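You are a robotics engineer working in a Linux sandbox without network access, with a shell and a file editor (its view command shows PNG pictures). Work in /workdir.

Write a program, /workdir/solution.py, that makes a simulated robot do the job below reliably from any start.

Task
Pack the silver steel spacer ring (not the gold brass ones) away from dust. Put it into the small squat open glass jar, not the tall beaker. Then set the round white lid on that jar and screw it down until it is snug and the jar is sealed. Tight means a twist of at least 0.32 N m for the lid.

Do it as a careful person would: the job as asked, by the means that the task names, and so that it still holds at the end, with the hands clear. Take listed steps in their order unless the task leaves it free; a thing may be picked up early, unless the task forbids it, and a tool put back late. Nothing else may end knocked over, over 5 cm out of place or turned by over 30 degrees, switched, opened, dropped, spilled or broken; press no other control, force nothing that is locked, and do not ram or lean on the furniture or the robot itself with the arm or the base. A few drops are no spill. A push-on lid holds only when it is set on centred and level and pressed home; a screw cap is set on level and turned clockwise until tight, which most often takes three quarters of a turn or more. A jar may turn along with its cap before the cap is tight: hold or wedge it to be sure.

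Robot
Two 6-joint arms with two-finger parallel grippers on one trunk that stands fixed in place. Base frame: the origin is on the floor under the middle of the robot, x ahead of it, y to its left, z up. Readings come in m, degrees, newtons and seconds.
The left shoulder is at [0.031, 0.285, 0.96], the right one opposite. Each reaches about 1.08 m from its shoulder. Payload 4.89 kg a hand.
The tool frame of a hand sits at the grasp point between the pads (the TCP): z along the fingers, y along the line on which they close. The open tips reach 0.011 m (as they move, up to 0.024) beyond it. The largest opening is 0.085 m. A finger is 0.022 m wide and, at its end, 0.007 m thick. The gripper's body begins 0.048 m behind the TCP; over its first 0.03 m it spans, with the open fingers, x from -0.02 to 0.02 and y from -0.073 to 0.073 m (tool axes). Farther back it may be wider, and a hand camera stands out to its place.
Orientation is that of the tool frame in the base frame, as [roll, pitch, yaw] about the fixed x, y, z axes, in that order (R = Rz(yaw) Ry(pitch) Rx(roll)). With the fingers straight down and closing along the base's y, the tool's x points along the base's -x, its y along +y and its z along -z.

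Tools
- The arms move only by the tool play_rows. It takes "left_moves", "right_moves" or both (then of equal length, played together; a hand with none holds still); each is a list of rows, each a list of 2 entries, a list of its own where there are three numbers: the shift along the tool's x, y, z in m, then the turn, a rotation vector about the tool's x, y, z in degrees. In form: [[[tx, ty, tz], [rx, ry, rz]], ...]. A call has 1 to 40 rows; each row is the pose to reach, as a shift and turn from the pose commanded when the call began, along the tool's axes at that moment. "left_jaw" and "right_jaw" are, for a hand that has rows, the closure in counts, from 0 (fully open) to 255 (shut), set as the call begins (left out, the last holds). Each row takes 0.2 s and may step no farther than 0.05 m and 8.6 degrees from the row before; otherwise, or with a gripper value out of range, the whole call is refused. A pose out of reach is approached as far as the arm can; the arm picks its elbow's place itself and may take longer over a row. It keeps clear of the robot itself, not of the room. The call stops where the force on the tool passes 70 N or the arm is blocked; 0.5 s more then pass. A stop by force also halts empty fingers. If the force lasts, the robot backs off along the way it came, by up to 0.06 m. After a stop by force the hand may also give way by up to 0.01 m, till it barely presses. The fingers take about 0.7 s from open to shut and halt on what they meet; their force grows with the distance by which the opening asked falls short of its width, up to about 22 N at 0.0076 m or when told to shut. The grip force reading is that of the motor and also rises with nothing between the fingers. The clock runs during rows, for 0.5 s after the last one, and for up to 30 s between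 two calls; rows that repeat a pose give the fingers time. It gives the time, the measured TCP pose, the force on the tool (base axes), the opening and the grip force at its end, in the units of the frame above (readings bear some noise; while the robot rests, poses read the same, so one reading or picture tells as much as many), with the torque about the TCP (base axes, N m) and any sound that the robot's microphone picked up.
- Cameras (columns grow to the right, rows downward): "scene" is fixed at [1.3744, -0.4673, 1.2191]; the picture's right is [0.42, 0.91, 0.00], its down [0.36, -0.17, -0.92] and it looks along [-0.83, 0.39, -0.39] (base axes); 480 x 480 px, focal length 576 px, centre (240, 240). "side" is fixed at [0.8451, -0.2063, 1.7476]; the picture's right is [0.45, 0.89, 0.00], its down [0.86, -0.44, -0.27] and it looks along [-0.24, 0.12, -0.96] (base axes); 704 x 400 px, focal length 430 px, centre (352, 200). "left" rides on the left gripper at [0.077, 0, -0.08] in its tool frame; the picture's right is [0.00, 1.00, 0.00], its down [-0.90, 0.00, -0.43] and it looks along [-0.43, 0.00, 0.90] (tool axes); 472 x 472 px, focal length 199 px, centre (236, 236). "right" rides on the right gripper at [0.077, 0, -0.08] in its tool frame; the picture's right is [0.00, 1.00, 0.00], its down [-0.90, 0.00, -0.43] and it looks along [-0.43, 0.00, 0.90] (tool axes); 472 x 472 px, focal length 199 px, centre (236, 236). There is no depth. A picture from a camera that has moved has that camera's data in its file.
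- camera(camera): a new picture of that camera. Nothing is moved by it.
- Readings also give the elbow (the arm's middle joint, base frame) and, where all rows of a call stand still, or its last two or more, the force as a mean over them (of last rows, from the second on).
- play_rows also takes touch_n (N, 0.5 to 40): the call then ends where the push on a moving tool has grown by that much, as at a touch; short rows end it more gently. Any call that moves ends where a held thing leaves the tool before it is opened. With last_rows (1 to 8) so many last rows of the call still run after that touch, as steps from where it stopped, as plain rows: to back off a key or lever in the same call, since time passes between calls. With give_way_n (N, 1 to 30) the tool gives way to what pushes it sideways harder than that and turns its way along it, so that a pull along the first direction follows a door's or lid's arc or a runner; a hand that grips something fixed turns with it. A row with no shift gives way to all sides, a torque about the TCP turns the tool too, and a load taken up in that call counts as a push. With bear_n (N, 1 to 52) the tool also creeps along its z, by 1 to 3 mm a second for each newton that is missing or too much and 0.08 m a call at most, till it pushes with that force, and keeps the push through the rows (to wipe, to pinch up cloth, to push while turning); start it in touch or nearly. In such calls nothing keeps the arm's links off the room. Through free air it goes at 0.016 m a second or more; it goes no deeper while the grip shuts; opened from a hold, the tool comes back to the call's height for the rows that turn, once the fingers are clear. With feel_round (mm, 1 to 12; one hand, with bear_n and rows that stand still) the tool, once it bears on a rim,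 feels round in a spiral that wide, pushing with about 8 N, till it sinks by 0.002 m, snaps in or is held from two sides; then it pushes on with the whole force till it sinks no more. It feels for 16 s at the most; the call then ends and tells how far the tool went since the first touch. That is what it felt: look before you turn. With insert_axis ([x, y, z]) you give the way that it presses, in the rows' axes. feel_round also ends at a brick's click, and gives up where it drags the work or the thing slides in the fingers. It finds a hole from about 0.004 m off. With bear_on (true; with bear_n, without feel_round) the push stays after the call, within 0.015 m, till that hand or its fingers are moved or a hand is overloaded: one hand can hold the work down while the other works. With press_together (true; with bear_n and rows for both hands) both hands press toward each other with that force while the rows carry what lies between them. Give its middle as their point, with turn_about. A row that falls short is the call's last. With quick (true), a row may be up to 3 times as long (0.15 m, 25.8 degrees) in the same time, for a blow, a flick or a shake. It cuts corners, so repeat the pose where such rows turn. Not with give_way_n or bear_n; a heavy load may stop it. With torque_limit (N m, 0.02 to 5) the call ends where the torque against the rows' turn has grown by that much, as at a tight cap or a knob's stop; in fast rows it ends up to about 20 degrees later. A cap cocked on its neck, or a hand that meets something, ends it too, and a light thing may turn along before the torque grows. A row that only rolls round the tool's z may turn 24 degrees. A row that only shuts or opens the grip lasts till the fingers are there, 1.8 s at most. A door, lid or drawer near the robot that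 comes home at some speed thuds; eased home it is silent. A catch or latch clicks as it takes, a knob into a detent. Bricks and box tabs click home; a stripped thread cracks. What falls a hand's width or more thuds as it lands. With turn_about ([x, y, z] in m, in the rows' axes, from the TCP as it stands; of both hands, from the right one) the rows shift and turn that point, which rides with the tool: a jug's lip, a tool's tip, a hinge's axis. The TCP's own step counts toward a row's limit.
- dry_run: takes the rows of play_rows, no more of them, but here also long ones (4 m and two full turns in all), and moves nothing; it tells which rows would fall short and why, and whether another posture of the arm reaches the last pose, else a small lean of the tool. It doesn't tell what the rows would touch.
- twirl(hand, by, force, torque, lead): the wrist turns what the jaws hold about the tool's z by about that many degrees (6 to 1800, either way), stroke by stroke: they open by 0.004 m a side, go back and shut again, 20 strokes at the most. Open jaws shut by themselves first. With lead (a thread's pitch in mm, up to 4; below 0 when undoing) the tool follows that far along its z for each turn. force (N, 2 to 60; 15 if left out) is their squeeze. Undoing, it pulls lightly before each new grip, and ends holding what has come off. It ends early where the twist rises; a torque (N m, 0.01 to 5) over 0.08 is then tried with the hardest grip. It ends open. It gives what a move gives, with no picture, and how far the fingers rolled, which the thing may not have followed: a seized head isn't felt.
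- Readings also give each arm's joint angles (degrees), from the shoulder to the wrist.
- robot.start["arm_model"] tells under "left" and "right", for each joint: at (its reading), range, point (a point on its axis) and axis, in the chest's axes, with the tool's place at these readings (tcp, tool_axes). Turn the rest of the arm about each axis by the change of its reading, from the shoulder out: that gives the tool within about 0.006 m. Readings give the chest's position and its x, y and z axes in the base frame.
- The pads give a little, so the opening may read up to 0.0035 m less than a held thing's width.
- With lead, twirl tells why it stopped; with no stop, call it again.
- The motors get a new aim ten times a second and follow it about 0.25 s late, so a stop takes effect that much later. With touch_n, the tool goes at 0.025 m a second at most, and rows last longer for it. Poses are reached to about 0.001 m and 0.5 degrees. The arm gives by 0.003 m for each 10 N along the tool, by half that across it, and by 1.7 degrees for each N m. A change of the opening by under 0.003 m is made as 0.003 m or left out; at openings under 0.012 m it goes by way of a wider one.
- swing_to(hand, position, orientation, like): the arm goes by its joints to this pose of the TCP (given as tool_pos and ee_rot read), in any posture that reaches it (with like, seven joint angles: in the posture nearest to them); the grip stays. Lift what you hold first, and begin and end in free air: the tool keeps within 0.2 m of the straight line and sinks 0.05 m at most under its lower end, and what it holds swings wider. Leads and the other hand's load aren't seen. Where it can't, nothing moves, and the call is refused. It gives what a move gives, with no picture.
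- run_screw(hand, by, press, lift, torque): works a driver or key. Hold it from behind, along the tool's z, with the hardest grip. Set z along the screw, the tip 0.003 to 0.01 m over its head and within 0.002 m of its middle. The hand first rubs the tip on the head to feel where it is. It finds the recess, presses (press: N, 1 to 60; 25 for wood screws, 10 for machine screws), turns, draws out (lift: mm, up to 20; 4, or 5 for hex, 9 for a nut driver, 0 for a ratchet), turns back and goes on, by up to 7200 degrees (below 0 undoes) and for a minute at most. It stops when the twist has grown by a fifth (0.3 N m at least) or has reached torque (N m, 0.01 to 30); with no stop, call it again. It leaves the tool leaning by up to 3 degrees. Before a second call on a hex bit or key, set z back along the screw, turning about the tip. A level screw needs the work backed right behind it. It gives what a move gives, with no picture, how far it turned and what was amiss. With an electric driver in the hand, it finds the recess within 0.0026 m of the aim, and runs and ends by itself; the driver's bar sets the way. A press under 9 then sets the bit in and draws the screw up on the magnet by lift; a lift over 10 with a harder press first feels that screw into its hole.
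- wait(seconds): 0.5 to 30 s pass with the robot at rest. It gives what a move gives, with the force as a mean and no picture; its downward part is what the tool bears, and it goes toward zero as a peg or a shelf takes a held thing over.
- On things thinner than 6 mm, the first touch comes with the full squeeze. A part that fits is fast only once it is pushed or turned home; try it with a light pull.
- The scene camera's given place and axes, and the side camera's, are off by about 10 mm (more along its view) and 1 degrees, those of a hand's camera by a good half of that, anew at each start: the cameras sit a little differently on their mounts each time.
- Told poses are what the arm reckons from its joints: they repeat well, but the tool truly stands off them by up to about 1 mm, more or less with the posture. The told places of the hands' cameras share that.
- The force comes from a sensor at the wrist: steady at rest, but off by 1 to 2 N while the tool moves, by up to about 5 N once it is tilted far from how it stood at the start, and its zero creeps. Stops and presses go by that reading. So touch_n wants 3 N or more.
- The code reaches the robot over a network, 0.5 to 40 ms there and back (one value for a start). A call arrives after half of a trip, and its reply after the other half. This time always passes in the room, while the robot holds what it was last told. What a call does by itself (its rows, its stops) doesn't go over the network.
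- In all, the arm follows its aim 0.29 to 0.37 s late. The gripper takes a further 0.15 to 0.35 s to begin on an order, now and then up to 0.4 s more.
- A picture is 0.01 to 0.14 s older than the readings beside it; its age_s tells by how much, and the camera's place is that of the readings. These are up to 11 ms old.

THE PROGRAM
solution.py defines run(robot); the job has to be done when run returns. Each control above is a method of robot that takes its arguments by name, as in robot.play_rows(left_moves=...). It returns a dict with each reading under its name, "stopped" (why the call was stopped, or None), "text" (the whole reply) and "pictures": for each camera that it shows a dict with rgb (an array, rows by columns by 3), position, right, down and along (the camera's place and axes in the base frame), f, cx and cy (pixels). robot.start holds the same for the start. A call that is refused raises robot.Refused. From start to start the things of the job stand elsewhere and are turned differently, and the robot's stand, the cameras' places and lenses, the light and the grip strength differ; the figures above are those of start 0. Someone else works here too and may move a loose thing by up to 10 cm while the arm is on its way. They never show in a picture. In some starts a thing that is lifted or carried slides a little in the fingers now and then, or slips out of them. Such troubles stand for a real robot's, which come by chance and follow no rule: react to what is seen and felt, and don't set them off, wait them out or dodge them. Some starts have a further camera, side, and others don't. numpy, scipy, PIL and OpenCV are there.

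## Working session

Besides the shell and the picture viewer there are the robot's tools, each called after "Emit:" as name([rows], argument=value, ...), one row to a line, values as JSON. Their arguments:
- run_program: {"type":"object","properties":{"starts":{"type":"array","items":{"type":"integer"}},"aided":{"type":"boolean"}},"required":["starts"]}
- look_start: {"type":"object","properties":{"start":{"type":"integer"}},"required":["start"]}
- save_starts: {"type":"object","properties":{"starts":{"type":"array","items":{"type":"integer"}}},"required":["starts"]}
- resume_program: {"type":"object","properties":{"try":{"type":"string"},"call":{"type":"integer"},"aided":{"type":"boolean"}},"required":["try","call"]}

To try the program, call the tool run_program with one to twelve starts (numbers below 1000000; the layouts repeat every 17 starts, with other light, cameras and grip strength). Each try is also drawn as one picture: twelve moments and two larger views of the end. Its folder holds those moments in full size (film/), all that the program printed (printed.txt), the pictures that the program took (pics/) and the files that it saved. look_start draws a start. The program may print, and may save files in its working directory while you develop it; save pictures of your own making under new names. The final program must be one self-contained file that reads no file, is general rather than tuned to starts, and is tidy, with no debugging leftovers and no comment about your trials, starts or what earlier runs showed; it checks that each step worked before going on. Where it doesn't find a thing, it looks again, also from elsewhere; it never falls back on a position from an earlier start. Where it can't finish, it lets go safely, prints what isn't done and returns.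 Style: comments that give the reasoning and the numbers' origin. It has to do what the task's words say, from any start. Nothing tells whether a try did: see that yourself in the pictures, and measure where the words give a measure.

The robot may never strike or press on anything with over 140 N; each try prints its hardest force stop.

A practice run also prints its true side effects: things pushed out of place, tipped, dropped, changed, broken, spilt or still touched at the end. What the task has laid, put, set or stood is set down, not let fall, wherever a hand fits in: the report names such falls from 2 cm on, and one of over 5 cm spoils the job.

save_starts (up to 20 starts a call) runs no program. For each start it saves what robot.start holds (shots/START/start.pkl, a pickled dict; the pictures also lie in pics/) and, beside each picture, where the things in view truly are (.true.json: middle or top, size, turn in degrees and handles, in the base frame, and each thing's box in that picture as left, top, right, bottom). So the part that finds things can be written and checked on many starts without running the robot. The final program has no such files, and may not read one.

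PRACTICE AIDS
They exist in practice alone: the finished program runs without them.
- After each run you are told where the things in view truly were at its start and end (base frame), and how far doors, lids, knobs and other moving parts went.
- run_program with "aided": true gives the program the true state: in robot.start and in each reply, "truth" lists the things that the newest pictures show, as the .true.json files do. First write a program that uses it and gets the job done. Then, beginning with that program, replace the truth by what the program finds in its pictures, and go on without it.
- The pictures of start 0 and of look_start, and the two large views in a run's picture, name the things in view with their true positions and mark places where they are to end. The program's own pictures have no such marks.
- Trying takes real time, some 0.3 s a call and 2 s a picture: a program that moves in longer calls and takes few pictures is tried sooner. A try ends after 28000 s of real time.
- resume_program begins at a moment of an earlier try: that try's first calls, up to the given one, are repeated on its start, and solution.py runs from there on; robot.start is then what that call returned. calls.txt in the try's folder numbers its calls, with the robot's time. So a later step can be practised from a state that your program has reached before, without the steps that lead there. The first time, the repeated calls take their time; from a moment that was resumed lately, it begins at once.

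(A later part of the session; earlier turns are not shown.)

```bash
cd /workdir && sed -n 1,330p src/d_job.py
```

```text
# ------------------------------------------------------------------------------ moving, looking

def apart(first, second):
    """The least gap between two sets of spheres."""
    return (cdist(first[:, :3], second[:, :3]) - first[:, 3:] - second[:, 3]).min()


class Workplace:
    """Both arms at the bench: clear ways through the room, and the search for the things."""

    def __init__(self, robot):
        self.robot = robot
        self.arms = Arm(robot, "left"), Arm(robot, "right")
        self.bench = Bench()
        self.wanted = [SPACER, LID, JAR]           # what to watch for in every scan
        self.hints = []                            # (promise, thing, place) not yet seen from close
        self.scanned = []

    def other(self, arm):
        return self.arms[arm is self.arms[0]]

    def gap(self, arm, pose, opening, flipped=False, load=None, without=None, avoid=None):
        """The room that the arm has in a pose; -1 if it is out of reach or cuts into the bench."""
        spheres = arm.spheres(pose, flipped, opening, load)
        if spheres is None or (spheres[:, 2] - spheres[:, 3]).min() < self.bench.z - 0.002:
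            return -1
        room = self.bench.clearance(spheres, without)
        return room if avoid is None else min(room, apart(spheres, avoid))

    def raised(self, arm, pose, height, flipped):
        """The pose at a height or above, drawn in toward the arm's base if it must be."""
        pose = shifted(pose, max(0, self.bench.z + height - pose[2]) * UP)
        for _ in range(20):
            if arm.posture(pose, flipped):
                break
            pose = shifted(pose, -0.015 * direction(arm.bearing(pose)))
        return pose

    def cross(self, arm, target, least):
        """Up, across and down to a pose, on the lowest level from `least` on with 2 cm to spare."""
        avoid, ways = self.other(arm).now(), []
        for height in np.arange(least, 0.45, 0.03):
            way = [self.raised(arm, pose, height, arm.flipped) for pose in (arm.pose, target)]
            ways.append((min(self.gap(arm, pose, arm.opening, arm.flipped, arm.load, avoid=avoid)
                             for pose in way[:1] + between(way, 0.025, 12)), way))
            if ways[-1][0] > 0.02:
                break
        room, way = max(ways, key=lambda entry: entry[0])
        if room < 0.003:
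            raise Hitch(f"no clear way for the {arm.name} arm")
        arm.go(*way, target, step=0.02 if arm.load else 0.04)

    def rest_pose(self, arm, avoid):
        """A place to wait: drawn in, above all that is mapped and away from the spheres `avoid`."""
        poses = [np.r_[(arm.base + reach * direction(-arm.side * outward))[:2], self.bench.z + 0.33, 0, 0, 0]
                 for outward in (0, 20, -20, 40) for reach in (0.42, 0.34)]
        return max(poses, key=lambda pose: min(0.06, self.gap(arm, pose, OPEN, avoid=avoid)))

    def fold(self, arm, pose, flipped):
        """Refold the wrist. The hand swings wide, so it is done high up and close to the base."""
        def drawn_in(near):
            return np.r_[(arm.base + 0.58 * direction(arm.bearing(near)))[:2], self.bench.z + 0.33, near[3:]]

        rest = self.rest_pose(arm, self.other(arm).now())
        self.cross(arm, rest if flipped else drawn_in(arm.pose), 0.23)
        arm.swing(drawn_in(pose) if flipped else rest, flipped)

    def park(self, arm, avoid):
        rest = self.rest_pose(arm, avoid)
        if arm.flipped:
            self.fold(arm, rest, False)
        if np.linalg.norm(arm.pose[:3] - rest[:3]) > 0.01:
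            self.cross(arm, rest, 0.23)

    def travel(self, arm, target, flipped=False):
        """Take an arm to a pose anywhere, after the other one has made way.

        An empty hand keeps above the tallest things on the bench, mapped or not. A load goes just
        above the height of the jar, which keeps a fall short.
        """
        spheres, other = arm.spheres(target, flipped, arm.opening), self.other(arm)
        if spheres is None:
            raise Hitch(f"out of the {arm.name} arm's reach")
        if not other.load:
            self.park(other, np.r_[spheres, arm.now()])
        if arm.flipped != flipped:
            self.fold(arm, target, flipped)
        self.cross(arm, target, 0.10 if arm.load else 0.23)

    def snap(self, arm):
        picture = self.robot.camera(camera=arm.name)["pictures"][arm.name]
        return View(picture, self.bench.mounts[arm.name], arm.opening, arm.load is not None)

    def views_from(self, arm, poses):
        views = []
        for pose in poses:
            arm.go(pose)
            views.append(self.snap(arm))
        return views

    def digest(self, views, centre, reach):
        """Calibrate on a scan, map it, and note what in it looks like a thing of the job."""
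        bench = self.bench
        if not bench.calibrate(views):
            return
        bench.chart(views, centre, np.concatenate([arm.now() for arm in self.arms]))
        for thing in self.wanted:
            for score, place in sightings(thing, views, bench.z, centre, reach, 0.0015):
                # The post holders are rings like the spacer, but more than twice as tall.
                height = np.median(bench.heights[bench.grid.distance(place) < thing.radius])
                if score > 0.6 * thing.sure and height < thing.height + 0.011:
                    self.hints.append((min(score / thing.sure, 1.5), thing, place))

    def survey(self):
        """A first look from where the hands start, which is known to be free, leaning outward."""
        bench = self.bench
        starts = [arm.pose[:3] + 0.04 * UP for arm in self.arms]
        for outward in (0, 45):
            for arm, start in zip(self.arms, starts):
                arm.jaws(OPEN)
                pose = np.r_[start, -arm.side * outward, 0, -25]
                # Parallel views give distances whatever the camera's mount; two unequal
                # baselines rule out a match with the neighbouring hole.
                views = self.views_from(arm, [shifted(pose, (0, -arm.side * y, 0)) for y in (0.07, 0.05, 0)])
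                if bench.z is None:
                    bench.guess_level(views[1], views[::2])
                if bench.z is not None and bench.calibrate(views):
                    views = self.views_from(arm, [spun(pose, angle) for angle in range(-105, 106, 35)])
                    self.digest(views, start + 0.2 * direction(pose[3]), 0.55)
                arm.go(np.r_[start, 0, 0, 0])
            if bench.views:
                return
        raise Stuck("no bench in view")

    def scan(self, place):
        """Look at a place from all round, by rolling the hand about an axis that points at it."""
        self.scanned.append(place)
        self.hints = [hint for hint in self.hints if np.linalg.norm(hint[2] - place) > 0.03]
        arms = [arm for arm in self.arms if arm.load] or sorted(self.arms, key=lambda arm: arm.span(place))
        for arm, height, tilt in ((arm, height, tilt) for arm in arms
                                  for height in (0.23, 0.28, 0.33) for tilt in (0, 10, 20, 30, 40)):
            yaw = arm.bearing(place)
            eye = np.r_[place, self.bench.z + height] - height * np.tan(np.radians(tilt)) * direction(yaw)
            poses = [spun(np.r_[eye, yaw, 0, -tilt], angle) for angle in range(-140, 141, 35)]
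            if all(self.gap(arm, pose, OPEN, load=arm.load) > 0.015 for pose in poses):
                if not arm.load:
                    arm.jaws(OPEN)
                poses = poses[::-1] if arm.pose[3] > yaw else poses
                self.travel(arm, poses[0])
                views = self.views_from(arm, poses)
                self.digest(views, place, 0.42)
                return views
        return None

    def unexplored(self):
        """The unscanned part of the bench that is nearest to the things seen so far, or None."""
        bench = self.bench
        cells = bench.grid.place(np.argwhere(bench.inland()[::5, ::5] > 0.08) * 5)
        cells = cells[cdist(cells, [arm.base[:2] for arm in self.arms]).min(1) < 1.0]
        if self.scanned:
            cells = cells[cdist(cells, self.scanned).min(1) > 0.2]
        middle = np.mean(list(bench.places.values()) or [arm.pose[:2] for arm in self.arms], 0)
        return cells[np.linalg.norm(cells - middle, axis=1).argmin()] if len(cells) else None

    def find(self, thing):
        """Where a thing stands. If that is not known, scan likely places, then new ground."""
        bench = self.bench
        for attempt in range(12):
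            if thing in bench.places:
                return bench.places[thing]
            hints = [hint for hint in self.hints if hint[1] is thing]
            promise, _, place = max(hints, key=lambda hint: hint[0], default=(0, None, None))
            if promise < 0.85 and (place is None or attempt % 2):
                place = self.unexplored() if self.unexplored() is not None else place
            if place is None:
                break
            views = self.scan(place)
            close = [hint for hint in self.hints if hint[1] is thing and np.linalg.norm(hint[2] - place) <= 0.03]
            self.hints = [hint for hint in self.hints if not any(hint is entry for entry in close)]
            if close:
                for score, spot in sightings(thing, views, bench.z, place, 0.03, 0.00075)[:1]:
                    if score > thing.sure:
                        bench.put(thing, spot)
                        self.hints = [hint for hint in self.hints if hint[1] is not thing]
        if thing not in bench.places:
            raise Stuck(f"the {thing.name} was not found")
        return bench.places[thing]

    def forget(self, thing, place):
        """A thing is not where it was thought to be; the search for it begins at this place."""
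        self.bench.places.pop(thing, None)
        self.hints = [hint for hint in self.hints if hint[1] is not thing] + [(2.0, thing, np.array(place[:2]))]
        self.scanned = []

    def viewpoint(self, arm, pose, thing, flipped):
        """A pose close above the given one from which the camera sees a thing past the fingers."""
        top = np.r_[self.bench.places[thing], self.bench.z + thing.edges[0][1]]
        # The mask's last rows lie 25 and 31 degrees off the tool's axis, its gap reaches to 62.
        limit = 24 if arm.load else 60 if flipped else 30
        for rise in np.arange(0.08 if flipped else 0.035, 0.25, 0.015):
            for back in (0, 0.025, 0.05):
                eye = shifted(pose, rise * UP + back * direction(pose[3]))
                sight = axes(eye).T @ (top - eye[:3]) - CAMERA
                angle = np.arctan2(-sight[0], sight[2]) + (thing.radius + 0.003) / np.linalg.norm(sight)
                if np.degrees(angle) < limit and self.gap(
                        arm, eye, arm.opening, flipped, arm.load) > (0.012 if back else 0):
                    return eye
        raise Hitch(f"no place to see the {thing.name} from")

    def sight(self, arm, pose, thing, flipped=False):
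        """Go above a pose and take a last look at a thing. Returns the pose set right by that look,
        or None if the thing has gone."""
        place = self.bench.places[thing]
        self.travel(arm, self.viewpoint(arm, pose, thing, flipped), flipped)
        for score, spot in sightings(thing, [self.snap(arm)], self.bench.z, place, 0.008, 0.0005)[:1]:
            if score > 0.9 * thing.sure:
                self.bench.put(thing, spot)
                return shifted(pose, np.r_[spot - place, 0])
        self.forget(thing, place)
        return None

    def free_spots(self, near):
        """Bare places for a thing, 4.5 cm from the bench's edge and 6 cm from all else, nearest first."""
        bench = self.bench
        spots = bench.grid.place(np.argwhere(bench.inland()[::5, ::5] > 0.045) * 5)
        for spot in spots[np.argsort(np.linalg.norm(spots - near[:2], axis=1))[:1200]]:
            if bench.clearance(np.array([[*spot, bench.z + 0.01, 0]]), CAPPED) > 0.06:
                yield spot


# ----------------------------------------------------------------------------------------- job

class Job(Workplace):
    """The steps of the task, each of which checks its own result."""

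    PLAY = 0.011           # the jaws open this much wider than a thing to go round it
    TIP_HEIGHT = 0.004     # a pinch leaves the lowest 4 mm of a thing free
    HOLD_TILT = 70         # of the hand that holds the jar: its fingers stay below the lid ...
    HOLD_HEIGHT = 0.021    # ... and its body above the bench, with the pads centred this high
    STROKE = 70            # the turn of the lid in one grip; more would bring the hands together

    def __init__(self, robot):
        super().__init__(robot)
        self.jar_home = None                       # the holding hand's pose where it took the jar

    def pinch(self, thing, place, yaw, tilt, height=0.0):
        """The pose for a thing at a place with its foot at a height, pinched at the fingertips.

        A tilted hand holds it near the pads' lower corner, where they reach farthest down.
        """
        pose = np.r_[np.zeros(3), yaw, 0, -tilt]
        frame, tip = axes(pose), fingertip(2 * thing.radius)
        pose[:2] = place - (frame @ (0.005 * np.clip(tilt / 20, -1, 1), 0, tip))[:2]
        pose[2] = self.bench.z + height + self.TIP_HEIGHT - (frame @ (0.011 * np.sign(tilt), 0, tip))[2]
        return pose

    def best_pinch(self, arm, thing, place, tilt, height, without):
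        """The roomiest pinch that can be reached straight from above: (room up to 15 mm, pose)."""
        best = -1, None
        for angle in sorted(range(-170, 171, 10), key=abs):
            pose = self.pinch(thing, place, arm.bearing(place) - 9 * arm.side + angle, tilt, height)
            room = 0.015
            for rise in (0, 0.07, 0.02, 0.045, 0.095):
                if room > best[0] + 0.0005:
                    room = min(room, self.gap(arm, shifted(pose, rise * UP), 2 * thing.radius + self.PLAY,
                                              without=without))
            if room > best[0] + 0.0005:
                best = room, pose
        return best

    def plan_carry(self, thing, target, height):
        """The arm and pinch for taking a thing to a place, or None. The hand keeps its tilt on
        the way, so that the thing stays level; 10 degrees of tilt are worth 1.5 mm of room."""
        place, best, plan = self.bench.places[thing], -0.008, None
        for tilt in (0, 10, 20, -10, 30, -20, 40):
            for arm in sorted(self.arms, key=lambda arm: max(arm.span(place), arm.span(target))):
                if 0.015 - 0.00015 * abs(tilt) > best:
                    room, pose = self.best_pinch(arm, thing, place, tilt, 0, thing)
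                    if room > -0.003:
                        room = min(room, self.best_pinch(arm, thing, target, tilt, height, JAR)[0])
                    if room > -0.003 and room - 0.00015 * abs(tilt) > best:
                        best, plan = room - 0.00015 * abs(tilt), (arm, pose)
        return plan

    def pick(self, arm, thing, pose):
        """Take a thing off the bench. The open tips first touch the bench, to know their height."""
        bench, width = self.bench, 2 * thing.radius
        arm.jaws(width + self.PLAY)
        pose = self.sight(arm, pose, thing)
        if pose is None:
            raise Hitch(f"the {thing.name} has been moved")
        place = bench.places[thing]
        drop = self.TIP_HEIGHT + (fingertip(width) - fingertip(arm.opening)) * -axes(pose)[2, 2]
        arm.go(shifted(pose, 0.03 * UP))
        error = arm.feel_down(shifted(pose, -drop * UP), 0.007)
        if error is None or error > 0.007:
            self.forget(thing, place)
            raise Hitch(f"the fingers did not come down beside the {thing.name}")
        pose = shifted(pose, error * UP)
        bench.felt_at(bench.z + error)
        arm.go(pose, step=0.004)
        arm.jaws(0)
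        arm.opening = width
        if not arm.holds(width):
            self.forget(thing, place)
            raise Hitch(f"the jaws missed the {thing.name}")
        del bench.places[thing]
        arm.load = thing, axes(arm.pose).T @ (np.r_[place, bench.z] - arm.pose[:3])

    def pose_for_load(self, arm, place, height, without):
        """The pose that puts the load's foot at a height over a place, with the present tilt."""
        thing, foot = arm.load
        pose = self.best_pinch(arm, thing, place, -arm.pose[5], height, without)[1]
        if pose is None:
            raise Hitch(f"the {arm.name} hand cannot bring the {thing.name} there")
        pose[4] = arm.pose[4]
        return np.r_[np.r_[place, self.bench.z + height] - axes(pose) @ foot, pose[3:]]

    def check_load(self, arm):
        if not arm.holds(2 * arm.load[0].radius):
            raise Hitch(f"the {arm.load[0].name} slipped out")

    def release(self, arm, rise):
        thing = arm.load[0]
        arm.jaws(OPEN if thing is CAPPED else 2 * thing.radius + self.PLAY)
        arm.load = None
        arm.go(self.raised(arm, arm.pose, arm.pose[2] - self.bench.z + rise, arm.flipped), step=0.02)
```

```bash
cd /workdir && sed -n 331,800p src/d_job.py; cat src/z_dev.py; cat dv.py
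```

```text
    def set_down(self, arm, spots):
        """Stand the spacer or the lid on the first of some spots that the hand can reach."""
        thing = arm.load[0]
        for spot in spots:
            if self.best_pinch(arm, thing, spot, -arm.pose[5], 0, None)[0] > 0.01:
                pose = self.pose_for_load(arm, spot, 0, None)
                self.travel(arm, shifted(pose, 0.07 * UP))
                arm.feel_down(pose, 0.004)
                self.release(arm, 0.07)
                self.forget(thing, spot)
                return
        raise Stuck(f"no place to set the {thing.name} down")

    def bring_over_jar(self, thing, height):
        """Fetch a thing and lower it onto the jar until it or the fingers touch, which should be
        with its foot at `height`. Returns the arm, which still holds it."""
        self.find(thing)
        plan = self.plan_carry(thing, self.find(JAR), height)
        if plan is None:
            self.relay(thing)
            plan = self.plan_carry(thing, self.find(JAR), height)
        if plan is None:
            self.forget(thing, self.find(thing))
            raise Hitch(f"no way to take the {thing.name} to the jar")
        arm = plan[0]
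        self.pick(arm, thing, plan[1])
        for _ in range(3):
            pose = self.sight(arm, self.pose_for_load(arm, self.find(JAR), height, JAR), JAR)
            self.check_load(arm)
            if pose is None:
                continue
            arm.go(shifted(pose, 0.025 * UP), step=0.02)
            error = arm.feel_down(pose, 0.005)
            self.check_load(arm)
            if error is not None and error < 0.003:
                return arm
            arm.go(shifted(pose, 0.03 * UP), step=0.01)
            self.forget(JAR, self.bench.places[JAR])
        raise Hitch(f"the {thing.name} did not settle on the jar")

    def relay(self, thing):
        """No arm reaches both a thing and the jar: set it down where the jar's arm can take it."""
        place, jar = self.bench.places[thing], self.bench.places[JAR]
        spots = [spot for spot in self.free_spots((place + jar) / 2)
                 if max(arm.span(spot) for arm in self.arms) < 0.95][:40:8]
        for spot in spots:
            plan = self.plan_carry(thing, spot, 0)
            if plan:
                self.pick(plan[0], thing, plan[1])
                self.set_down(plan[0], [spot])
                self.find(thing)
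                return

    def pack(self):
        """Put the spacer in the jar. The fingers are too wide for its mouth, so they go down to
        the rim, with the spacer already in the neck, and open there."""
        arm = self.bring_over_jar(SPACER, JAR.height - self.TIP_HEIGHT)
        jar = self.bench.places[JAR]
        arm.go(shifted(arm.pose, 0.001 * UP))
        self.release(arm, 0.05)
        # From straight above the camera looks in through the mouth.
        eye = shifted(arm.pose, np.r_[jar - (arm.pose[:3] + axes(arm.pose) @ CAMERA)[:2], 0] / 2)
        if self.gap(arm, eye, arm.opening) > 0.01:
            arm.go(eye)
        seen = sightings(SPACER, [self.snap(arm)], self.bench.z + JAR_FLOOR, jar, 0.014, 0.0005)
        if not seen or seen[0][0] < 0.8 * SPACER.sure:
            views = self.scan(jar) or []
            for score, place in sightings(SPACER, views, self.bench.z, jar, 0.2, 0.001):
                if score > SPACER.sure and np.linalg.norm(place - jar) > JAR.radius:
                    self.forget(SPACER, place)
                    raise Hitch("the spacer fell beside the jar")
        self.wanted = [LID, JAR]

    def cover(self):
        """Set the lid on the jar. On the rim instead of the thread it would sit 6 mm higher."""
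        arm = self.bring_over_jar(LID, LID_SEAT)
        jar = self.bench.places.pop(JAR)
        self.release(arm, 0.06)
        self.wanted = [CAPPED]
        self.forget(CAPPED, jar)
        self.find(CAPPED)

    def hold_pose(self, place, yaw):
        """The hand round the jar, camera on top, with the jar's axis at the middle of the pads."""
        pose = np.r_[place, self.bench.z + self.HOLD_HEIGHT, yaw, 0, self.HOLD_TILT]
        return shifted(pose, -0.013 * axes(pose)[:, 2])

    def stroke_start(self, top, hold, place):
        """The pose in which the upper hand begins a stroke, or None. Its camera keeps to the far
        side from the holding hand, whose own camera stands up beside the jar."""
        height = self.bench.z + LID_SEAT + self.TIP_HEIGHT + fingertip(2 * LID.radius)
        for offset in (0, 12, -12):
            middle = top.bearing(place) + wrap(hold[3] + offset - top.bearing(place))
            poses = [np.r_[place, height + rise, middle + part * self.STROKE, 0, 0]
                     for rise in (0, 0.06) for part in (0.5, 0, -0.5)]
            if all(self.gap(top, pose, 0.06, without=CAPPED) > 0.005 for pose in poses):
                return poses[0]
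        return None

    def work_spots(self, jar):
        """Where the lid might be screwed down, the best first: where the jar stands, on free bench,
        or, if the arms share no part of the bench, in the air just in front of it."""
        yield jar
        yield from self.free_spots(jar)
        between_arms = np.array([(x, y) for x in np.arange(0.4, 0.9, 0.02) for y in np.arange(-0.4, 0.4, 0.02)])
        yield from between_arms[np.argsort(np.linalg.norm(between_arms - jar, axis=1))]

    def plan_sealing(self):
        """Which hand holds the jar, in what pose it takes it, where it holds it for the other hand."""
        jar, grips = self.bench.places[CAPPED], {}
        for arm in self.arms:
            poses = [self.hold_pose(jar, arm.bearing(jar) + 180 + angle) for angle in sorted(range(-70, 71, 10), key=abs)]
            grips[arm] = [pose for pose in poses if all(
                self.gap(arm, shifted(pose, rise * UP), OPEN, True, without=CAPPED) > 0.008 for rise in (0, 0.04, 0.08))]
        for spot in self.work_spots(jar):
            for top in sorted(self.arms, key=lambda arm: arm.span(spot)):
                holder = self.other(top)
                for grip in grips[holder] if top.span(spot) < 0.92 else ():
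                    hold = self.hold_pose(spot, grip[3] + holder.bearing(spot) - holder.bearing(jar))
                    start = self.stroke_start(top, hold, spot)
                    load = CAPPED, axes(grip).T @ (np.r_[jar, self.bench.z] - grip[:3])
                    if start is not None and all(self.gap(holder, pose, 2 * JAR.radius, True, load, CAPPED) > 0.008
                                                 for pose in between([grip, hold], 0.02, 8)):
                        return holder, grip, hold, start
        self.forget(CAPPED, jar)
        raise Hitch("no way to bring both hands to the jar")

    def shift_jar(self, holder, target):
        """Carry the jar to another pose of the holding hand, 8 mm above the bench."""
        if np.linalg.norm(holder.pose[:2] - target[:2]) > 0.004:
            holder.go(shifted(holder.pose, 0.008 * UP), step=0.004)
            holder.go(shifted(target, 0.008 * UP), step=0.012)
            holder.move(target, step=0.001, touch_n=4)
        self.check_load(holder)

    def screw(self, top, start):
        """Turn the lid clockwise, stroke by stroke, until the wrist feels the twist aimed for.

        The hand sinks with the thread. It goes fast while the lid runs freely (0.04 N m), then in
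        steps of 4 degrees, about 0.08 N m each, reading the twist at rest after each step.
        """
        zero, turned, seated_at, peak = top.twist, 0.0, None, 0.0
        for _ in range(14):
            top.jaws(0)
            if not top.holds(2 * LID.radius):
                raise Hitch("the upper hand missed the lid")
            while peak < SNUG and top.pose[3] > start[3] - self.STROKE + 2:
                before = top.pose[3]
                angle = min(before - start[3] + self.STROKE, 4 if seated_at is not None else self.STROKE)
                angles = np.linspace(0, angle, int(angle / 6) + 2)[1:]
                rows = [[[0, 0, PITCH * part / 360], [0, 0, part]] for part in np.r_[angles, angle]]
                stopped = top.play(rows, torque_limit=0.12 if seated_at is None else 0.5)
                turned += before - top.pose[3]
                peak = max(peak, top.twist - zero)
                if seated_at is None and (stopped or peak > 0.12):
                    seated_at = turned
                # Far past the seat with no more twist, the jar or the lid turns in the fingers.
                if seated_at is not None and turned > seated_at + 100:
                    break
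            top.jaws(2 * LID.radius + self.PLAY)
            if peak >= SNUG or (seated_at is not None and turned > seated_at + 100):
                break
            top.go(shifted(start, -min(PITCH * turned / 360, 0.003) * UP))
        return turned, peak

    def seal(self):
        """Hold the jar, which would otherwise turn with its lid, and screw the lid down."""
        jar = self.find(CAPPED)
        holder, grip, hold, start = self.plan_sealing()
        top = self.other(holder)
        holder.jaws(OPEN)
        seen = self.sight(holder, grip, CAPPED, flipped=True)
        if seen is None:
            raise Hitch("the jar has been moved")
        holder.go(shifted(grip, 0.075 * UP))
        blocked = holder.move(grip, step=0.004, touch_n=6)
        if not blocked:
            holder.jaws(0)
        if blocked or not holder.holds(2 * JAR.radius):
            self.forget(CAPPED, jar)
            raise Hitch("the holding hand missed the jar")
        del self.bench.places[CAPPED]
        holder.opening, self.jar_home = 2 * JAR.radius, grip
        holder.load = CAPPED, axes(grip).T @ (np.r_[jar, self.bench.z] - grip[:3])
        self.shift_jar(holder, hold)

        top.jaws(0.06)
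        self.cross(top, shifted(start, 0.05 * UP), 0.23)
        if top.move(start, step=0.004, touch_n=5):
            raise Hitch("the upper hand did not come down round the lid")
        turned, peak = self.screw(top, start)
        self.let_go()
        if peak < 1.15 * TIGHT:
            raise Hitch(f"the lid took only {peak:.2f} N m")
        print(f"The spacer is in the jar; the lid was turned {turned:.0f} degrees, to {peak:.2f} N m.")

    def let_go(self):
        """Leave both hands empty and lifted; whatever they still hold is set down first."""
        for arm in sorted(self.arms, key=lambda arm: arm.load is not None):
            thing, foot = arm.load or (None, None)
            if thing and not arm.holds(2 * thing.radius):
                self.forget(thing, arm.pose[:3] + axes(arm.pose) @ foot)
                arm.load = None
            if arm.load is None:
                if arm.width < arm.opening - 0.003 or arm.opening < 0.03 or arm.pose[2] < self.bench.z + 0.1:
                    arm.jaws(min(OPEN, max(arm.width, 0.02) + self.PLAY))
                arm.move(shifted(arm.pose, max(0, self.bench.z + 0.13 - arm.pose[2]) * UP), step=0.02)
            elif thing is CAPPED:
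                self.park(self.other(arm), np.r_[arm.now(), arm.spheres(self.jar_home, True, OPEN)])
                self.shift_jar(arm, self.jar_home)
                self.bench.put(CAPPED, (arm.pose[:3] + axes(arm.pose) @ foot)[:2])
                self.release(arm, 0.09)
            else:
                self.set_down(arm, self.free_spots(arm.pose))

    def insist(self, step):
        """Do a step; after a hitch, put things in order and begin it again."""
        for _ in range(5):
            try:
                self.let_go()
                return step()
            except (Hitch, self.robot.Refused) as hitch:
                print(f"Once more: {hitch}")
        raise Stuck("five attempts failed")

    def withdraw(self):
        """Empty the hands and take them away from the bench."""
        try:
            if self.bench.z is not None:
                self.let_go()
                for arm in self.arms:
                    self.park(arm, self.other(arm).now())
        except (Hitch, Stuck, self.robot.Refused) as trouble:
            print(f"The hands stay where they are: {trouble}")


def run(robot):
    job = Job(robot)
    steps = [("putting the spacer in the jar", job.pack), ("setting the lid on", job.cover),
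             ("screwing the lid tight", job.seal)]
    try:
        job.survey()
        while steps:
            job.insist(steps[0][1])
            steps.pop(0)
    except (Hitch, Stuck, robot.Refused) as trouble:
        print(f"Stopped: {trouble}. Not done: {', '.join(name for name, _ in steps)}.")
    job.withdraw()


# ---- development hooks
import pickle as _pk, time as _tm, traceback as _tb
np.set_printoptions(precision=4,suppress=True,linewidth=200)
_L=open('dev.txt','w'); _S={'t':0,'T':{},'views':[],'tag':'','t0':_tm.time()}
def _p(*a): print('%6.1f'%_S['t'],*a,file=_L,flush=True)
_N={'steel spacer':'steel spacer','lid':'lid','jar':'crystal jar','jar with its lid':'lid'}
def _truth(r):
    for t in r.get('truth') or []:
        if t['name'] in('steel spacer','crystal jar') or (t['name']=='lid' and t['size'][0]>0.04):
            _S['T'][t['name']]=t
def _ts(): return ' '.join('%s %s y%d t%d'%(k[-3:],np.array(t['centre']),t['yaw'],t['tilt']) for k,t in _S['T'].items())
class _Rob:
    def __init__(s,r): s.r=r; s.start=r.start; s.Refused=r.Refused; _truth(r.start)
    def __getattr__(s,n):
        def f(**k):
            r=getattr(s.r,n)(**k); _truth(r)
            if 'time' in r: _S['t']=r['time']
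            if n=='camera':
                _S['views'].append(dict(r['pictures'][k['camera']],hand=k['camera'],tag=_S['tag'],T={a:dict(b) for a,b in _S['T'].items()},t=_S['t']))
            else:
                h=k.get('hand') or ('left' if 'left_moves' in k else 'right')
                ex=[l[:200] for l in r['text'].split('\n') if l and not l.startswith(('left','right','chest','time'))]
                if _S['tag']!='views_from' or ex: _p('   ',n[:4],h[0],len(k.get(h+'_moves',[])),{a:b for a,b in k.items() if a in('touch_n','torque_limit',h+'_jaw')},np.array(r[h+'_tool_pos']),r[h+'_ee_rot'],'F',r[h+'_ft_force'],'Tz',r[h+'_ft_torque'][2],'w',r[h+'_width'],r[h+'_grip_force'],ex or '')
            return r
        return f
def _hook(cls,name,show=None):
    old=getattr(cls,name)
    def new(s,*a,**k):
        tag=_S['tag']; _S['tag']=name; t=_tm.process_time()
        if not show: _p('>',name,*[getattr(x,'name',np.round(x,4) if isinstance(x,np.ndarray) else x) for x in a if not isinstance(x,list)])
        try: r=old(s,*a,**k)
        except Exception as e: _p('!',name,repr(e)); raise
        finally: _S['tag']=tag
        if show: _p('=',name,show(s,a,r),'cpu %.1f'%(_tm.process_time()-t))
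        return r
    setattr(cls,name,new)
for _n in('scan','views_from','travel','fold','pick','release','set_down','relay','pack','cover','seal','let_go','shift_jar','forget'): _hook(Job,_n)
_hook(Job,'sight',lambda s,a,r:(a[2].name,r,_ts()))
_hook(Job,'plan_carry',lambda s,a,r:r and (r[0].name,r[1],round(s.gap(r[0],r[1],2*a[0].radius+s.PLAY,without=a[0]),4)))
_hook(Job,'plan_sealing',lambda s,a,r:(r[0].name,r[1:]))
_hook(Job,'screw',lambda s,a,r:r)
_hook(Arm,'feel_down',lambda s,a,r:r)
_hook(Bench,'calibrate',lambda s,a,r:(r,round(s.z,4),np.round(np.r_[s.mounts['left'],s.mounts['right']]*1000,1)))
_hook(Bench,'felt_at',lambda s,a,r:(a,round(s.z,4)))
_hook(Bench,'guess_level',lambda s,a,r:s.z)
_sg=sightings
def sightings(thing,views,z,centre,reach,cell):
    r=_sg(thing,views,z,centre,reach,cell); T=_S['T'].get(_N[thing.name])
    _p('  see',thing.name,len(views),reach,[('%.2f'%a,'%.3f %.3f'%tuple(p) if T is None or np.linalg.norm(p-T['centre'][:2])>0.012 else 'ERR %.1f %.1f'%tuple((p-T['centre'][:2])*1000)) for a,p in r])
    return r
_sn=Job.snap
def _snap(s,arm):
    v=_sn(s,arm); _S['views'][-1].update(opening=arm.opening,load=arm.load and (arm.load[0].name,arm.load[1]),pose=arm.pose.copy(),z=s.bench.z); return v
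Job.snap=_snap
_ji=Job.__init__
def _init(s,r): _ji(s,r); _S['job']=s
Job.__init__=_init
_run=run
def run(robot):
    try: _run(_Rob(robot))
    except Exception: _tb.print_exc(); _p(_tb.format_exc())
    b=_S['job'].bench; _p('END',_ts(),'real',_tm.time()-_S['t0'],'cpu',_tm.process_time())
    for v in _S['views']: v['rgb']=cv2.imencode('.png',v['rgb'])[1]
    _pk.dump((_S['views'],b.mounts,b.z,b.heights.astype(np.float16),b.bare),open('log.pkl','wb'))
import pickle,time,sys,glob
from mont import mont
exec(''.join(open(f).read() for f in('src/a_head.py','src/b_vision.py','src/c_arm.py','src/d_job.py')))
np.set_printoptions(precision=4,suppress=True,linewidth=220)
def loadrun(d):
    V,mounts,z,H,bare=pickle.load(open(d+'/log.pkl','rb'))
    class R: start=pickle.load(open('/workdir/shots/0/start.pkl','rb'))
    j=Job(R); b=j.bench; b.z=z; b.heights=H.astype(np.float32); b.bare=bare
    for h in mounts: b.mounts[h][:]=mounts[h]
    views=[]
    for e in V:
        e['rgb']=cv2.imdecode(e['rgb'],1); v=View(e,b.mounts[e['hand']],e['opening'],bool(e['load'])); v.e=e; views.append(v)
    return j,views
def showmap(b,c,r,scale=4):
    h=b.heights; im=cv2.applyColorMap(np.clip(h/0.22*255,0,255).astype(np.uint8),cv2.COLORMAP_TURBO); im[h<=0]=0; im[(h<=0)&(b.inland()>0)]=60; im[(h<=0)&b.bare]=90
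    i,j=b.grid.index(np.array(c)); k=int(r/0.004); im[i,j]=255
    im=np.pad(im,((k,k),(k,k),(0,0)))
    return cv2.resize(im[i:i+2*k+1,j:j+2*k+1][::-1,::-1],None,fx=scale,fy=scale,interpolation=0)
```

```bash
cd /workdir && ls runs | tail -30 && ls runs/011_start0 && cat runs/011_start0/dev.txt | cut -c1-260 | sed -n 1,200p
```

```text
005_start0
006_start0
007_start0
008_start0
008_start1
008_start11
008_start5
008_start6
008_start8
009_start10
009_start12
009_start13
009_start14
009_start15
009_start16
009_start2
009_start3
009_start4
009_start7
009_start9
010_start17
010_start18
010_start22
010_start23
010_start25
010_start28
011_start0
011_start1
011_start5
011_start8
calls.txt
dev.txt
film
film.png
log.pkl
pics
printed.txt
solution.py
   1.5     play l 1 {'left_jaw': 0} [0.5302 0.1819 1.0844] [180.0, 0.0, 180.0] F [0.0, 0.2, -0.3] Tz -0.01 w 0.0852 0.0 
   1.5 > views_from left
   6.1 = guess_level 0.7657940008390853 cpu 0.3
   6.1 = calibrate (True, np.float64(0.7633), array([-0.4,  0.2,  0.3, -0. , -4.3, -5.4, -0. ,  0. ,  0. ,  0. ,  0. ,  0. ])) cpu 0.2
   6.1 > views_from left
  26.3 = calibrate (True, np.float64(0.7642), array([ -1. ,   4.7,   2.7,   0.4, -11.7,  -3.9,   0. ,   0. ,   0. ,   0. ,   0. ,   0. ])) cpu 1.0
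  26.3   see steel spacer 7 0.55 [('0.47', '1.022 0.111'), ('0.42', '1.021 0.064'), ('0.37', '0.725 0.090'), ('0.33', '0.701 0.474')]
  26.3   see lid 7 0.55 [('0.73', '0.899 -0.071'), ('0.17', '1.011 0.482')]
  26.3   see jar 7 0.55 [('0.44', 'ERR -4.1 -1.0'), ('0.36', '0.866 -0.054'), ('0.22', '0.973 0.074'), ('0.21', '1.080 0.292')]
  40.4     play l 19 {} [0.5304 0.1815 1.1244] [179.8, 0.0, -179.9] F [-0.1, -0.2, 0.1] Tz -0.01 w 0.0852 0.0 
  41.2     play r 1 {'right_jaw': 0} [ 0.5691 -0.3058  1.1175] [-180.0, 0.0, -180.0] F [0.6, 0.0, -0.3] Tz 0.0 w 0.0852 0.1 
  41.2 > views_from right
  45.8 = calibrate (True, np.float64(0.7614), array([ -1. ,   3.5,   5.1,   0.3, -11.8,  -3.8,   0.1,   2.5,  -2.2,  -2.7,   5.6,   4.1])) cpu 0.3
  45.8 > views_from right
  65.8 = calibrate (True, np.float64(0.7587), array([ -1. ,   2.3,   7.4,   0.3, -11.8,  -3.7,   7.1,  -0.5,  -6.8,   6.7,   5.6,   5.3])) cpu 1.0
  65.8   see steel spacer 7 0.55 [('0.77', 'ERR 0.6 0.5'), ('0.51', '0.987 -0.399'), ('0.46', '1.025 -0.134'), ('0.43', '1.102 -0.047')]
  65.8   see lid 7 0.55 [('0.68', '0.899 -0.070'), ('0.11', '0.560 0.113')]
  65.8   see jar 7 0.55 [('0.40', '0.874 -0.085'), ('0.32', 'ERR -2.6 -6.0'), ('0.26', '1.055 -0.065'), ('0.24', '0.952 -0.396')]
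  78.6     play r 19 {} [ 0.5692 -0.3057  1.1579] [-179.8, -0.1, 179.7] F [0.4, -0.4, 0.2] Tz 0.01 w 0.0852 0.0 
  78.6 > let_go
  79.9     play l 3 {} [0.5303 0.1814 1.1244] [179.8, 0.1, -179.9] F [-0.3, 0.3, 0.0] Tz 0.0 w 0.0852 0.0 
  81.1     play r 3 {} [ 0.5692 -0.3056  1.1578] [-179.8, -0.1, 179.8] F [0.3, -0.1, 0.2] Tz 0.01 w 0.0852 0.1 
  81.1 > pack
  81.1 > scan [ 0.8146 -0.3995]
  82.0     play r 1 {'right_jaw': 0} [ 0.5692 -0.3056  1.1578] [-179.8, -0.1, 179.8] F [0.3, 0.0, 0.1] Tz 0.01 w 0.0852 0.0 
  82.0 > travel right [   0.8146   -0.3995    0.9887 -138.437     0.        0.    ]
  84.9     play l 11 {} [0.4807 0.4202 1.0884] [-179.9, 0.1, -179.9] F [-0.3, 0.4, 0.1] Tz 0.0 w 0.0852 0.1 
  89.9     play r 22 {} [ 0.8148 -0.3986  0.9885] [-179.8, -0.2, 41.7] F [0.3, 0.2, -0.4] Tz 0.0 w 0.0852 0.0 
  89.9 > views_from right
 107.7 = calibrate (True, np.float64(0.759), array([ -1. ,   2.4,   7.1,   0.3, -11.8,  -3.7,   7. ,  -0.7,  -7.2,   6.2,   5.7,   5.6])) cpu 1.1
 107.7   see steel spacer 9 0.42 [('0.63', 'ERR 0.2 0.0'), ('0.43', '0.989 -0.399'), ('0.40', '1.027 -0.710'), ('0.40', '1.046 -0.230')]
 107.7   see lid 9 0.42 [('0.51', 'ERR -2.2 -5.9')]
 107.7   see jar 9 0.42 [('0.32', '0.887 -0.104'), ('0.23', '0.964 -0.401'), ('0.21', '1.041 -0.348'), ('0.19', '1.023 -0.691')]
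 107.7   see steel spacer 9 0.03 [('0.68', 'ERR -0.1 -0.0')]
 107.7 > scan [0.7259 0.131 ]
 119.6     play l 1 {'left_jaw': 0} [0.4807 0.4201 1.0884] [-179.9, 0.1, -179.9] F [-0.7, 0.1, -0.1] Tz 0.0 w 0.0852 0.0 
 119.6 > travel left [  0.7259   0.131    0.989  116.546    0.       0.    ]
 124.6     play r 22 {} [ 0.4806 -0.4194  1.09  ] [-179.9, -0.3, -180.0] F [0.0, -0.1, -0.1] Tz 0.01 w 0.0852 0.0 
 129.1     play l 19 {} [0.7247 0.1303 0.9881] [-180.0, 0.3, -63.8] F [-0.4, 0.4, -0.2] Tz 0.01 w 0.0852 0.0 
 129.1 > views_from left
 146.9 = calibrate (True, np.float64(0.7594), array([ -0.8,   2.1,   8.2,   0.3, -12.2,  -3.7,   6.9,  -0.6,  -7.4,   6.2,   5.9,   5.3])) cpu 1.1
 146.9   see steel spacer 9 0.42 [('0.41', '1.021 0.110'), ('0.34', '1.021 0.064'), ('0.30', '0.735 0.136'), ('0.29', '0.999 0.136')]
 146.9   see lid 9 0.42 [('0.80', 'ERR 0.3 -0.2')]
 146.9   see jar 9 0.42 [('0.64', 'ERR -0.5 -0.7'), ('0.25', '0.880 -0.048'), ('0.23', '0.997 0.076'), ('0.20', '0.998 0.130')]
 146.9   see jar 9 0.03 [('0.71', 'ERR -0.4 -0.8')]
 146.9 = plan_carry ('right', array([ 0.8139, -0.4   ,  0.7868, -7.474 ,  0.    ,  0.    ]), np.float64(0.0158)) cpu 0.1
 146.9 > pick right steel spacer [ 0.8139 -0.4     0.7868 -7.474   0.      0.    ]
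 157.5     play r 1 {'right_jaw': 147} [ 0.4805 -0.4193  1.0901] [-179.9, -0.3, -180.0] F [0.1, -0.2, -0.2] Tz 0.01 w 0.0364 0.1 
 157.5 > travel right [ 0.8387 -0.4033  0.8218 -7.474   0.      0.    ] False
 163.2     play l 25 {} [0.4789 0.42   1.0879] [-179.5, -0.1, 179.8] F [-0.4, -0.2, -0.3] Tz -0.02 w 0.0852 0.0 
 167.4     play r 18 {} [ 0.8393 -0.4047  0.8231] [-179.8, 0.1, 172.2] F [0.2, 0.0, -0.2] Tz 0.0 w 0.0364 0.1 
 167.4   see steel spacer 1 0.008 [('0.73', 'ERR 1.0 -0.6')]
 167.4 = sight ('steel spacer', array([ 0.815 , -0.4006,  0.7868, -7.474 ,  0.    ,  0.    ]), 'cer [ 0.814 -0.4    0.765] y159 t0 jar [0.73  0.132 0.786] y-114 t0 lid [ 0.9   -0.07   0.766] y-90 t0') cpu 0.1
 168.7     play r 3 {} [ 0.8151 -0.4005  0.8164] [-179.8, 0.2, 172.7] F [0.4, 0.1, -0.5] Tz 0.01 w 0.0364 0.1 
 171.1     play r 9 {'touch_n': 5} [ 0.8153 -0.4002  0.7912] [179.5, -0.2, 172.7] F [0.5, -0.1, -0.4] Tz 0.01 w 0.0364 0.2 
 174.2     play r 18 {'touch_n': 4} [ 0.8151 -0.401   0.7829] [-179.9, 0.1, 172.7] F [0.3, -0.1, 0.1] Tz 0.0 w 0.0364 0.2 ["stopped in row 13 (right hand): the force on the tool changed by as much as was asked; the commanded pose now lies on the row's line, as
 174.2 = feel_down 0.0006707526999568669 cpu 0.0
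 174.2 = felt_at ((np.float64(0.760023076923077),), np.float64(0.76)) cpu 0.1
 175.7     play r 4 {} [ 0.8149 -0.4009  0.7869] [-179.8, 0.1, 172.2] F [0.3, -0.1, -0.2] Tz 0.0 w 0.0364 0.0 
 177.0     play r 1 {'right_jaw': 255} [ 0.8141 -0.4004  0.7871] [-180.0, -0.4, 172.2] F [-0.1, 0.1, -0.6] Tz 0.0 w 0.0244 21.8 
 177.0 > travel right [ 0.7503  0.1434  0.9161 30.4625 -0.      0.4   ] False
 184.7     play r 35 {} [0.7494 0.1435 0.9162] [-179.9, -0.2, -149.5] F [0.5, -0.4, -0.9] Tz 0.02 w 0.0244 21.2 
 184.7   see jar 1 0.008 [('0.71', 'ERR 1.3 0.7')]
 184.7 = sight ('jar', array([ 0.7304,  0.1322,  0.8361, 30.4625, -0.    ,  0.4   ]), 'cer [0.749 0.144 0.895] y-162 t0 jar [0.73  0.132 0.786] y-114 t0 lid [ 0.9   -0.07   0.766] y-90 t0') cpu 0.1
 186.4     play r 5 {} [0.7301 0.1317 0.8611] [-179.9, -0.2, -149.5] F [0.2, -0.1, -0.8] Tz 0.01 w 0.0244 21.9 
 188.4     play r 7 {'touch_n': 5} [0.7309 0.1328 0.8426] [-179.9, -0.2, -149.5] F [0.2, 0.1, 0.0] Tz -0.01 w 0.0244 21.9 
 191.2     play r 14 {'touch_n': 4} [0.7306 0.1322 0.8368] [179.7, -0.5, -149.5] F [0.2, 0.2, 0.9] Tz 0.02 w 0.0244 22.0 ["stopped in row 11 (right hand): the force on the tool changed by as much as was asked; the commanded pose now lies on the row's line, as 
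 191.2 = feel_down 0.0006999999999999229 cpu 0.0
 192.4     play r 3 {} [0.7305 0.1321 0.8377] [179.7, -0.5, -149.5] F [0.0, 0.2, -0.8] Tz 0.01 w 0.0244 21.6 
 192.4 > release right 0.05
 193.8     play r 1 {'right_jaw': 147} [0.7306 0.1322 0.8378] [180.0, -0.9, -149.5] F [0.1, -0.2, -0.2] Tz -0.01 w 0.0364 0.1 
 195.5     play r 5 {} [0.7306 0.1326 0.888 ] [180.0, -0.7, -149.5] F [0.2, 0.1, -0.4] Tz 0.0 w 0.0364 0.0 
 195.5   see steel spacer 1 0.014 [('0.75', 'ERR 0.9 0.7')]
 195.5 > let_go
 196.8     play l 3 {} [0.4793 0.4198 1.0871] [-179.5, 0.0, -179.7] F [-0.2, 0.3, -0.4] Tz 0.0 w 0.0852 0.0 
 198.0     play r 3 {} [0.7308 0.1324 0.8902] [-180.0, -0.8, -149.5] F [0.4, 0.0, -0.6] Tz 0.0 w 0.0364 0.0 
 198.0 > cover
 198.0 > scan [ 0.8987 -0.0709]
 199.7     play r 1 {'right_jaw': 0} [0.7307 0.1325 0.8901] [-180.0, -0.8, -149.5] F [0.1, 0.2, -0.4] Tz -0.01 w 0.0848 0.0 
 199.7 > travel right [  0.8613  -0.0865   0.99   162.6042  -6.4279   7.6604]
 205.2     play r 24 {} [ 0.8608 -0.0872  0.9891] [-173.5, -7.6, -17.9] F [0.9, -0.2, 0.2] Tz 0.01 w 0.0848 0.1 
 205.2 > views_from right
 224.6 = calibrate (True, np.float64(0.76), array([ -0.8,   2.4,   7.7,   0.2, -12. ,  -4.1,   7. ,  -0.2,  -8.6,   6.1,   5.9,   4.8])) cpu 1.2
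 224.6   see lid 9 0.42 [('0.50', 'ERR 0.8 0.6')]
 224.6   see jar 9 0.42 [('0.51', 'ERR 1.0 -4.7'), ('0.23', '1.075 -0.055'), ('0.22', '0.993 -0.137'), ('0.18', '0.984 0.111')]
 224.6   see lid 9 0.03 [('0.57', 'ERR 0.8 0.3')]
 224.6 = plan_carry ('right', array([  0.8996,  -0.0702,   0.7874,  23.6251,   0.    , -10.    ]), np.float64(0.0168)) cpu 0.1
 224.6 > pick right lid [  0.8996  -0.0702   0.7874  23.6251   0.     -10.    ]
 233.4     play r 1 {'right_jaw': 90} [ 0.8612 -0.0863  0.9899] [173.7, -7.6, 63.1] F [0.8, -0.4, -0.1] Tz 0.0 w 0.0548 0.0 
 233.4 > travel right [  0.9225  -0.0602   0.8374  23.6251   0.     -10.    ] False
 233.4 ! travel Hitch('no clear way for the right arm')
 233.4 ! sight Hitch('no clear way for the right arm')
 233.4 ! pick Hitch('no clear way for the right arm')
 233.4 ! cover Hitch('no clear way for the right arm')
 233.4 > let_go
 234.7     play l 3 {} [0.4793 0.4198 1.0871] [-179.5, 0.0, -179.7] F [0.2, 0.3, 0.1] Tz -0.02 w 0.0852 0.1 
 235.9     play r 3 {} [ 0.8612 -0.0863  0.9899] [173.7, -7.6, 63.1] F [0.7, -0.4, -0.2] Tz 0.01 w 0.0548 0.1 
 235.9 > cover
 235.9 = plan_carry ('right', array([  0.8996,  -0.0702,   0.7874,  23.6251,   0.    , -10.    ]), np.float64(0.0168)) cpu 0.0
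 235.9 > pick right lid [  0.8996  -0.0702   0.7874  23.6251   0.     -10.    ]
 236.8     play r 1 {'right_jaw': 90} [ 0.8612 -0.0863  0.9899] [173.7, -7.6, 63.1] F [0.8, -0.4, 0.1] Tz 0.01 w 0.0548 0.1 
 236.8 > travel right [  0.9225  -0.0602   0.8374  23.6251   0.     -10.    ] False
 236.8 ! travel Hitch('no clear way for the right arm')
 236.8 ! sight Hitch('no clear way for the right arm')
 236.8 ! pick Hitch('no clear way for the right arm')
 236.8 ! cover Hitch('no clear way for the right arm')
 236.8 > let_go
 238.1     play l 3 {} [0.4793 0.4198 1.0871] [-179.5, 0.0, -179.7] F [0.1, 0.4, -0.1] Tz -0.02 w 0.0852 0.1 
 239.3     play r 3 {} [ 0.8612 -0.0863  0.9899] [173.7, -7.6, 63.1] F [0.8, -0.5, -0.1] Tz 0.02 w 0.0548 0.1 
 239.3 > cover
 239.3 = plan_carry ('right', array([  0.8996,  -0.0702,   0.7874,  23.6251,   0.    , -10.    ]), np.float64(0.0168)) cpu 0.0
 239.3 > pick right lid [  0.8996  -0.0702   0.7874  23.6251   0.     -10.    ]
 240.2     play r 1 {'right_jaw': 90} [ 0.8612 -0.0863  0.9899] [173.7, -7.6, 63.1] F [0.9, -0.6, 0.2] Tz 0.02 w 0.0548 0.0 
 240.2 > travel right [  0.9225  -0.0602   0.8374  23.6251   0.     -10.    ] False
 240.2 ! travel Hitch('no clear way for the right arm')
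 240.2 ! sight Hitch('no clear way for the right arm')
 240.2 ! pick Hitch('no clear way for the right arm')
 240.2 ! cover Hitch('no clear way for the right arm')
 240.2 > let_go
 241.4     play l 3 {} [0.4793 0.4198 1.0871] [-179.5, 0.0, -179.7] F [0.3, 0.6, -0.2] Tz -0.02 w 0.0852 0.0 
 242.7     play r 3 {} [ 0.8612 -0.0863  0.9899] [173.7, -7.6, 63.1] F [0.7, -0.3, 0.3] Tz 0.01 w 0.0548 0.1 
 242.7 > cover
 242.7 = plan_carry ('right', array([  0.8996,  -0.0702,   0.7874,  23.6251,   0.    , -10.    ]), np.float64(0.0168)) cpu 0.0
 242.7 > pick right lid [  0.8996  -0.0702   0.7874  23.6251   0.     -10.    ]
 243.6     play r 1 {'right_jaw': 90} [ 0.8612 -0.0863  0.9899] [173.7, -7.6, 63.1] F [0.6, -0.6, -0.2] Tz 0.01 w 0.0548 0.0 
 243.6 > travel right [  0.9225  -0.0602   0.8374  23.6251   0.     -10.    ] False
 243.6 ! travel Hitch('no clear way for the right arm')
 243.6 ! sight Hitch('no clear way for the right arm')
 243.6 ! pick Hitch('no clear way for the right arm')
 243.6 ! cover Hitch('no clear way for the right arm')
 243.6 > let_go
 244.8     play l 3 {} [0.4793 0.4198 1.0871] [-179.5, 0.0, -179.7] F [-0.1, 0.3, 0.2] Tz -0.01 w 0.0852 0.0 
 246.1     play r 3 {} [ 0.8612 -0.0863  0.9899] [173.7, -7.6, 63.1] F [1.0, -0.9, 0.3] Tz 0.03 w 0.0548 0.1 
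 246.1 > cover
 246.1 = plan_carry ('right', array([  0.8996,  -0.0702,   0.7874,  23.6251,   0.    , -10.    ]), np.float64(0.0168)) cpu 0.0
 246.1 > pick right lid [  0.8996  -0.0702   0.7874  23.6251   0.     -10.    ]
 246.9     play r 1 {'right_jaw': 90} [ 0.8612 -0.0863  0.9899] [173.7, -7.6, 63.1] F [0.4, -0.3, 0.0] Tz 0.01 w 0.0548 0.0 
 246.9 > travel right [  0.9225  -0.0602   0.8374  23.6251   0.     -10.    ] False
 246.9 ! travel Hitch('no clear way for the right arm')
 246.9 ! sight Hitch('no clear way for the right arm')
 246.9 ! pick Hitch('no clear way for the right arm')
 246.9 ! cover Hitch('no clear way for the right arm')
 246.9 > let_go
 248.2     play l 3 {} [0.4793 0.4198 1.0871] [-179.5, 0.0, -179.7] F [-0.1, 0.3, 0.0] Tz -0.02 w 0.0852 0.1 
 249.4     play r 3 {} [ 0.8612 -0.0863  0.9899] [173.7, -7.6, 63.1] F [0.6, -0.6, 0.4] Tz 0.02 w 0.0548 0.1 
 254.1     play r 20 {} [ 0.4806 -0.4206  1.089 ] [179.9, 0.2, 179.9] F [0.3, -0.3, -0.3] Tz 0.0 w 0.0548 0.2 
 254.1 END cer [0.73  0.132 0.769] y-172 t0 jar [0.73  0.132 0.786] y-114 t0 lid [ 0.9   -0.07   0.766] y-90 t0 real 419.0999662876129 cpu 53.529800983
```

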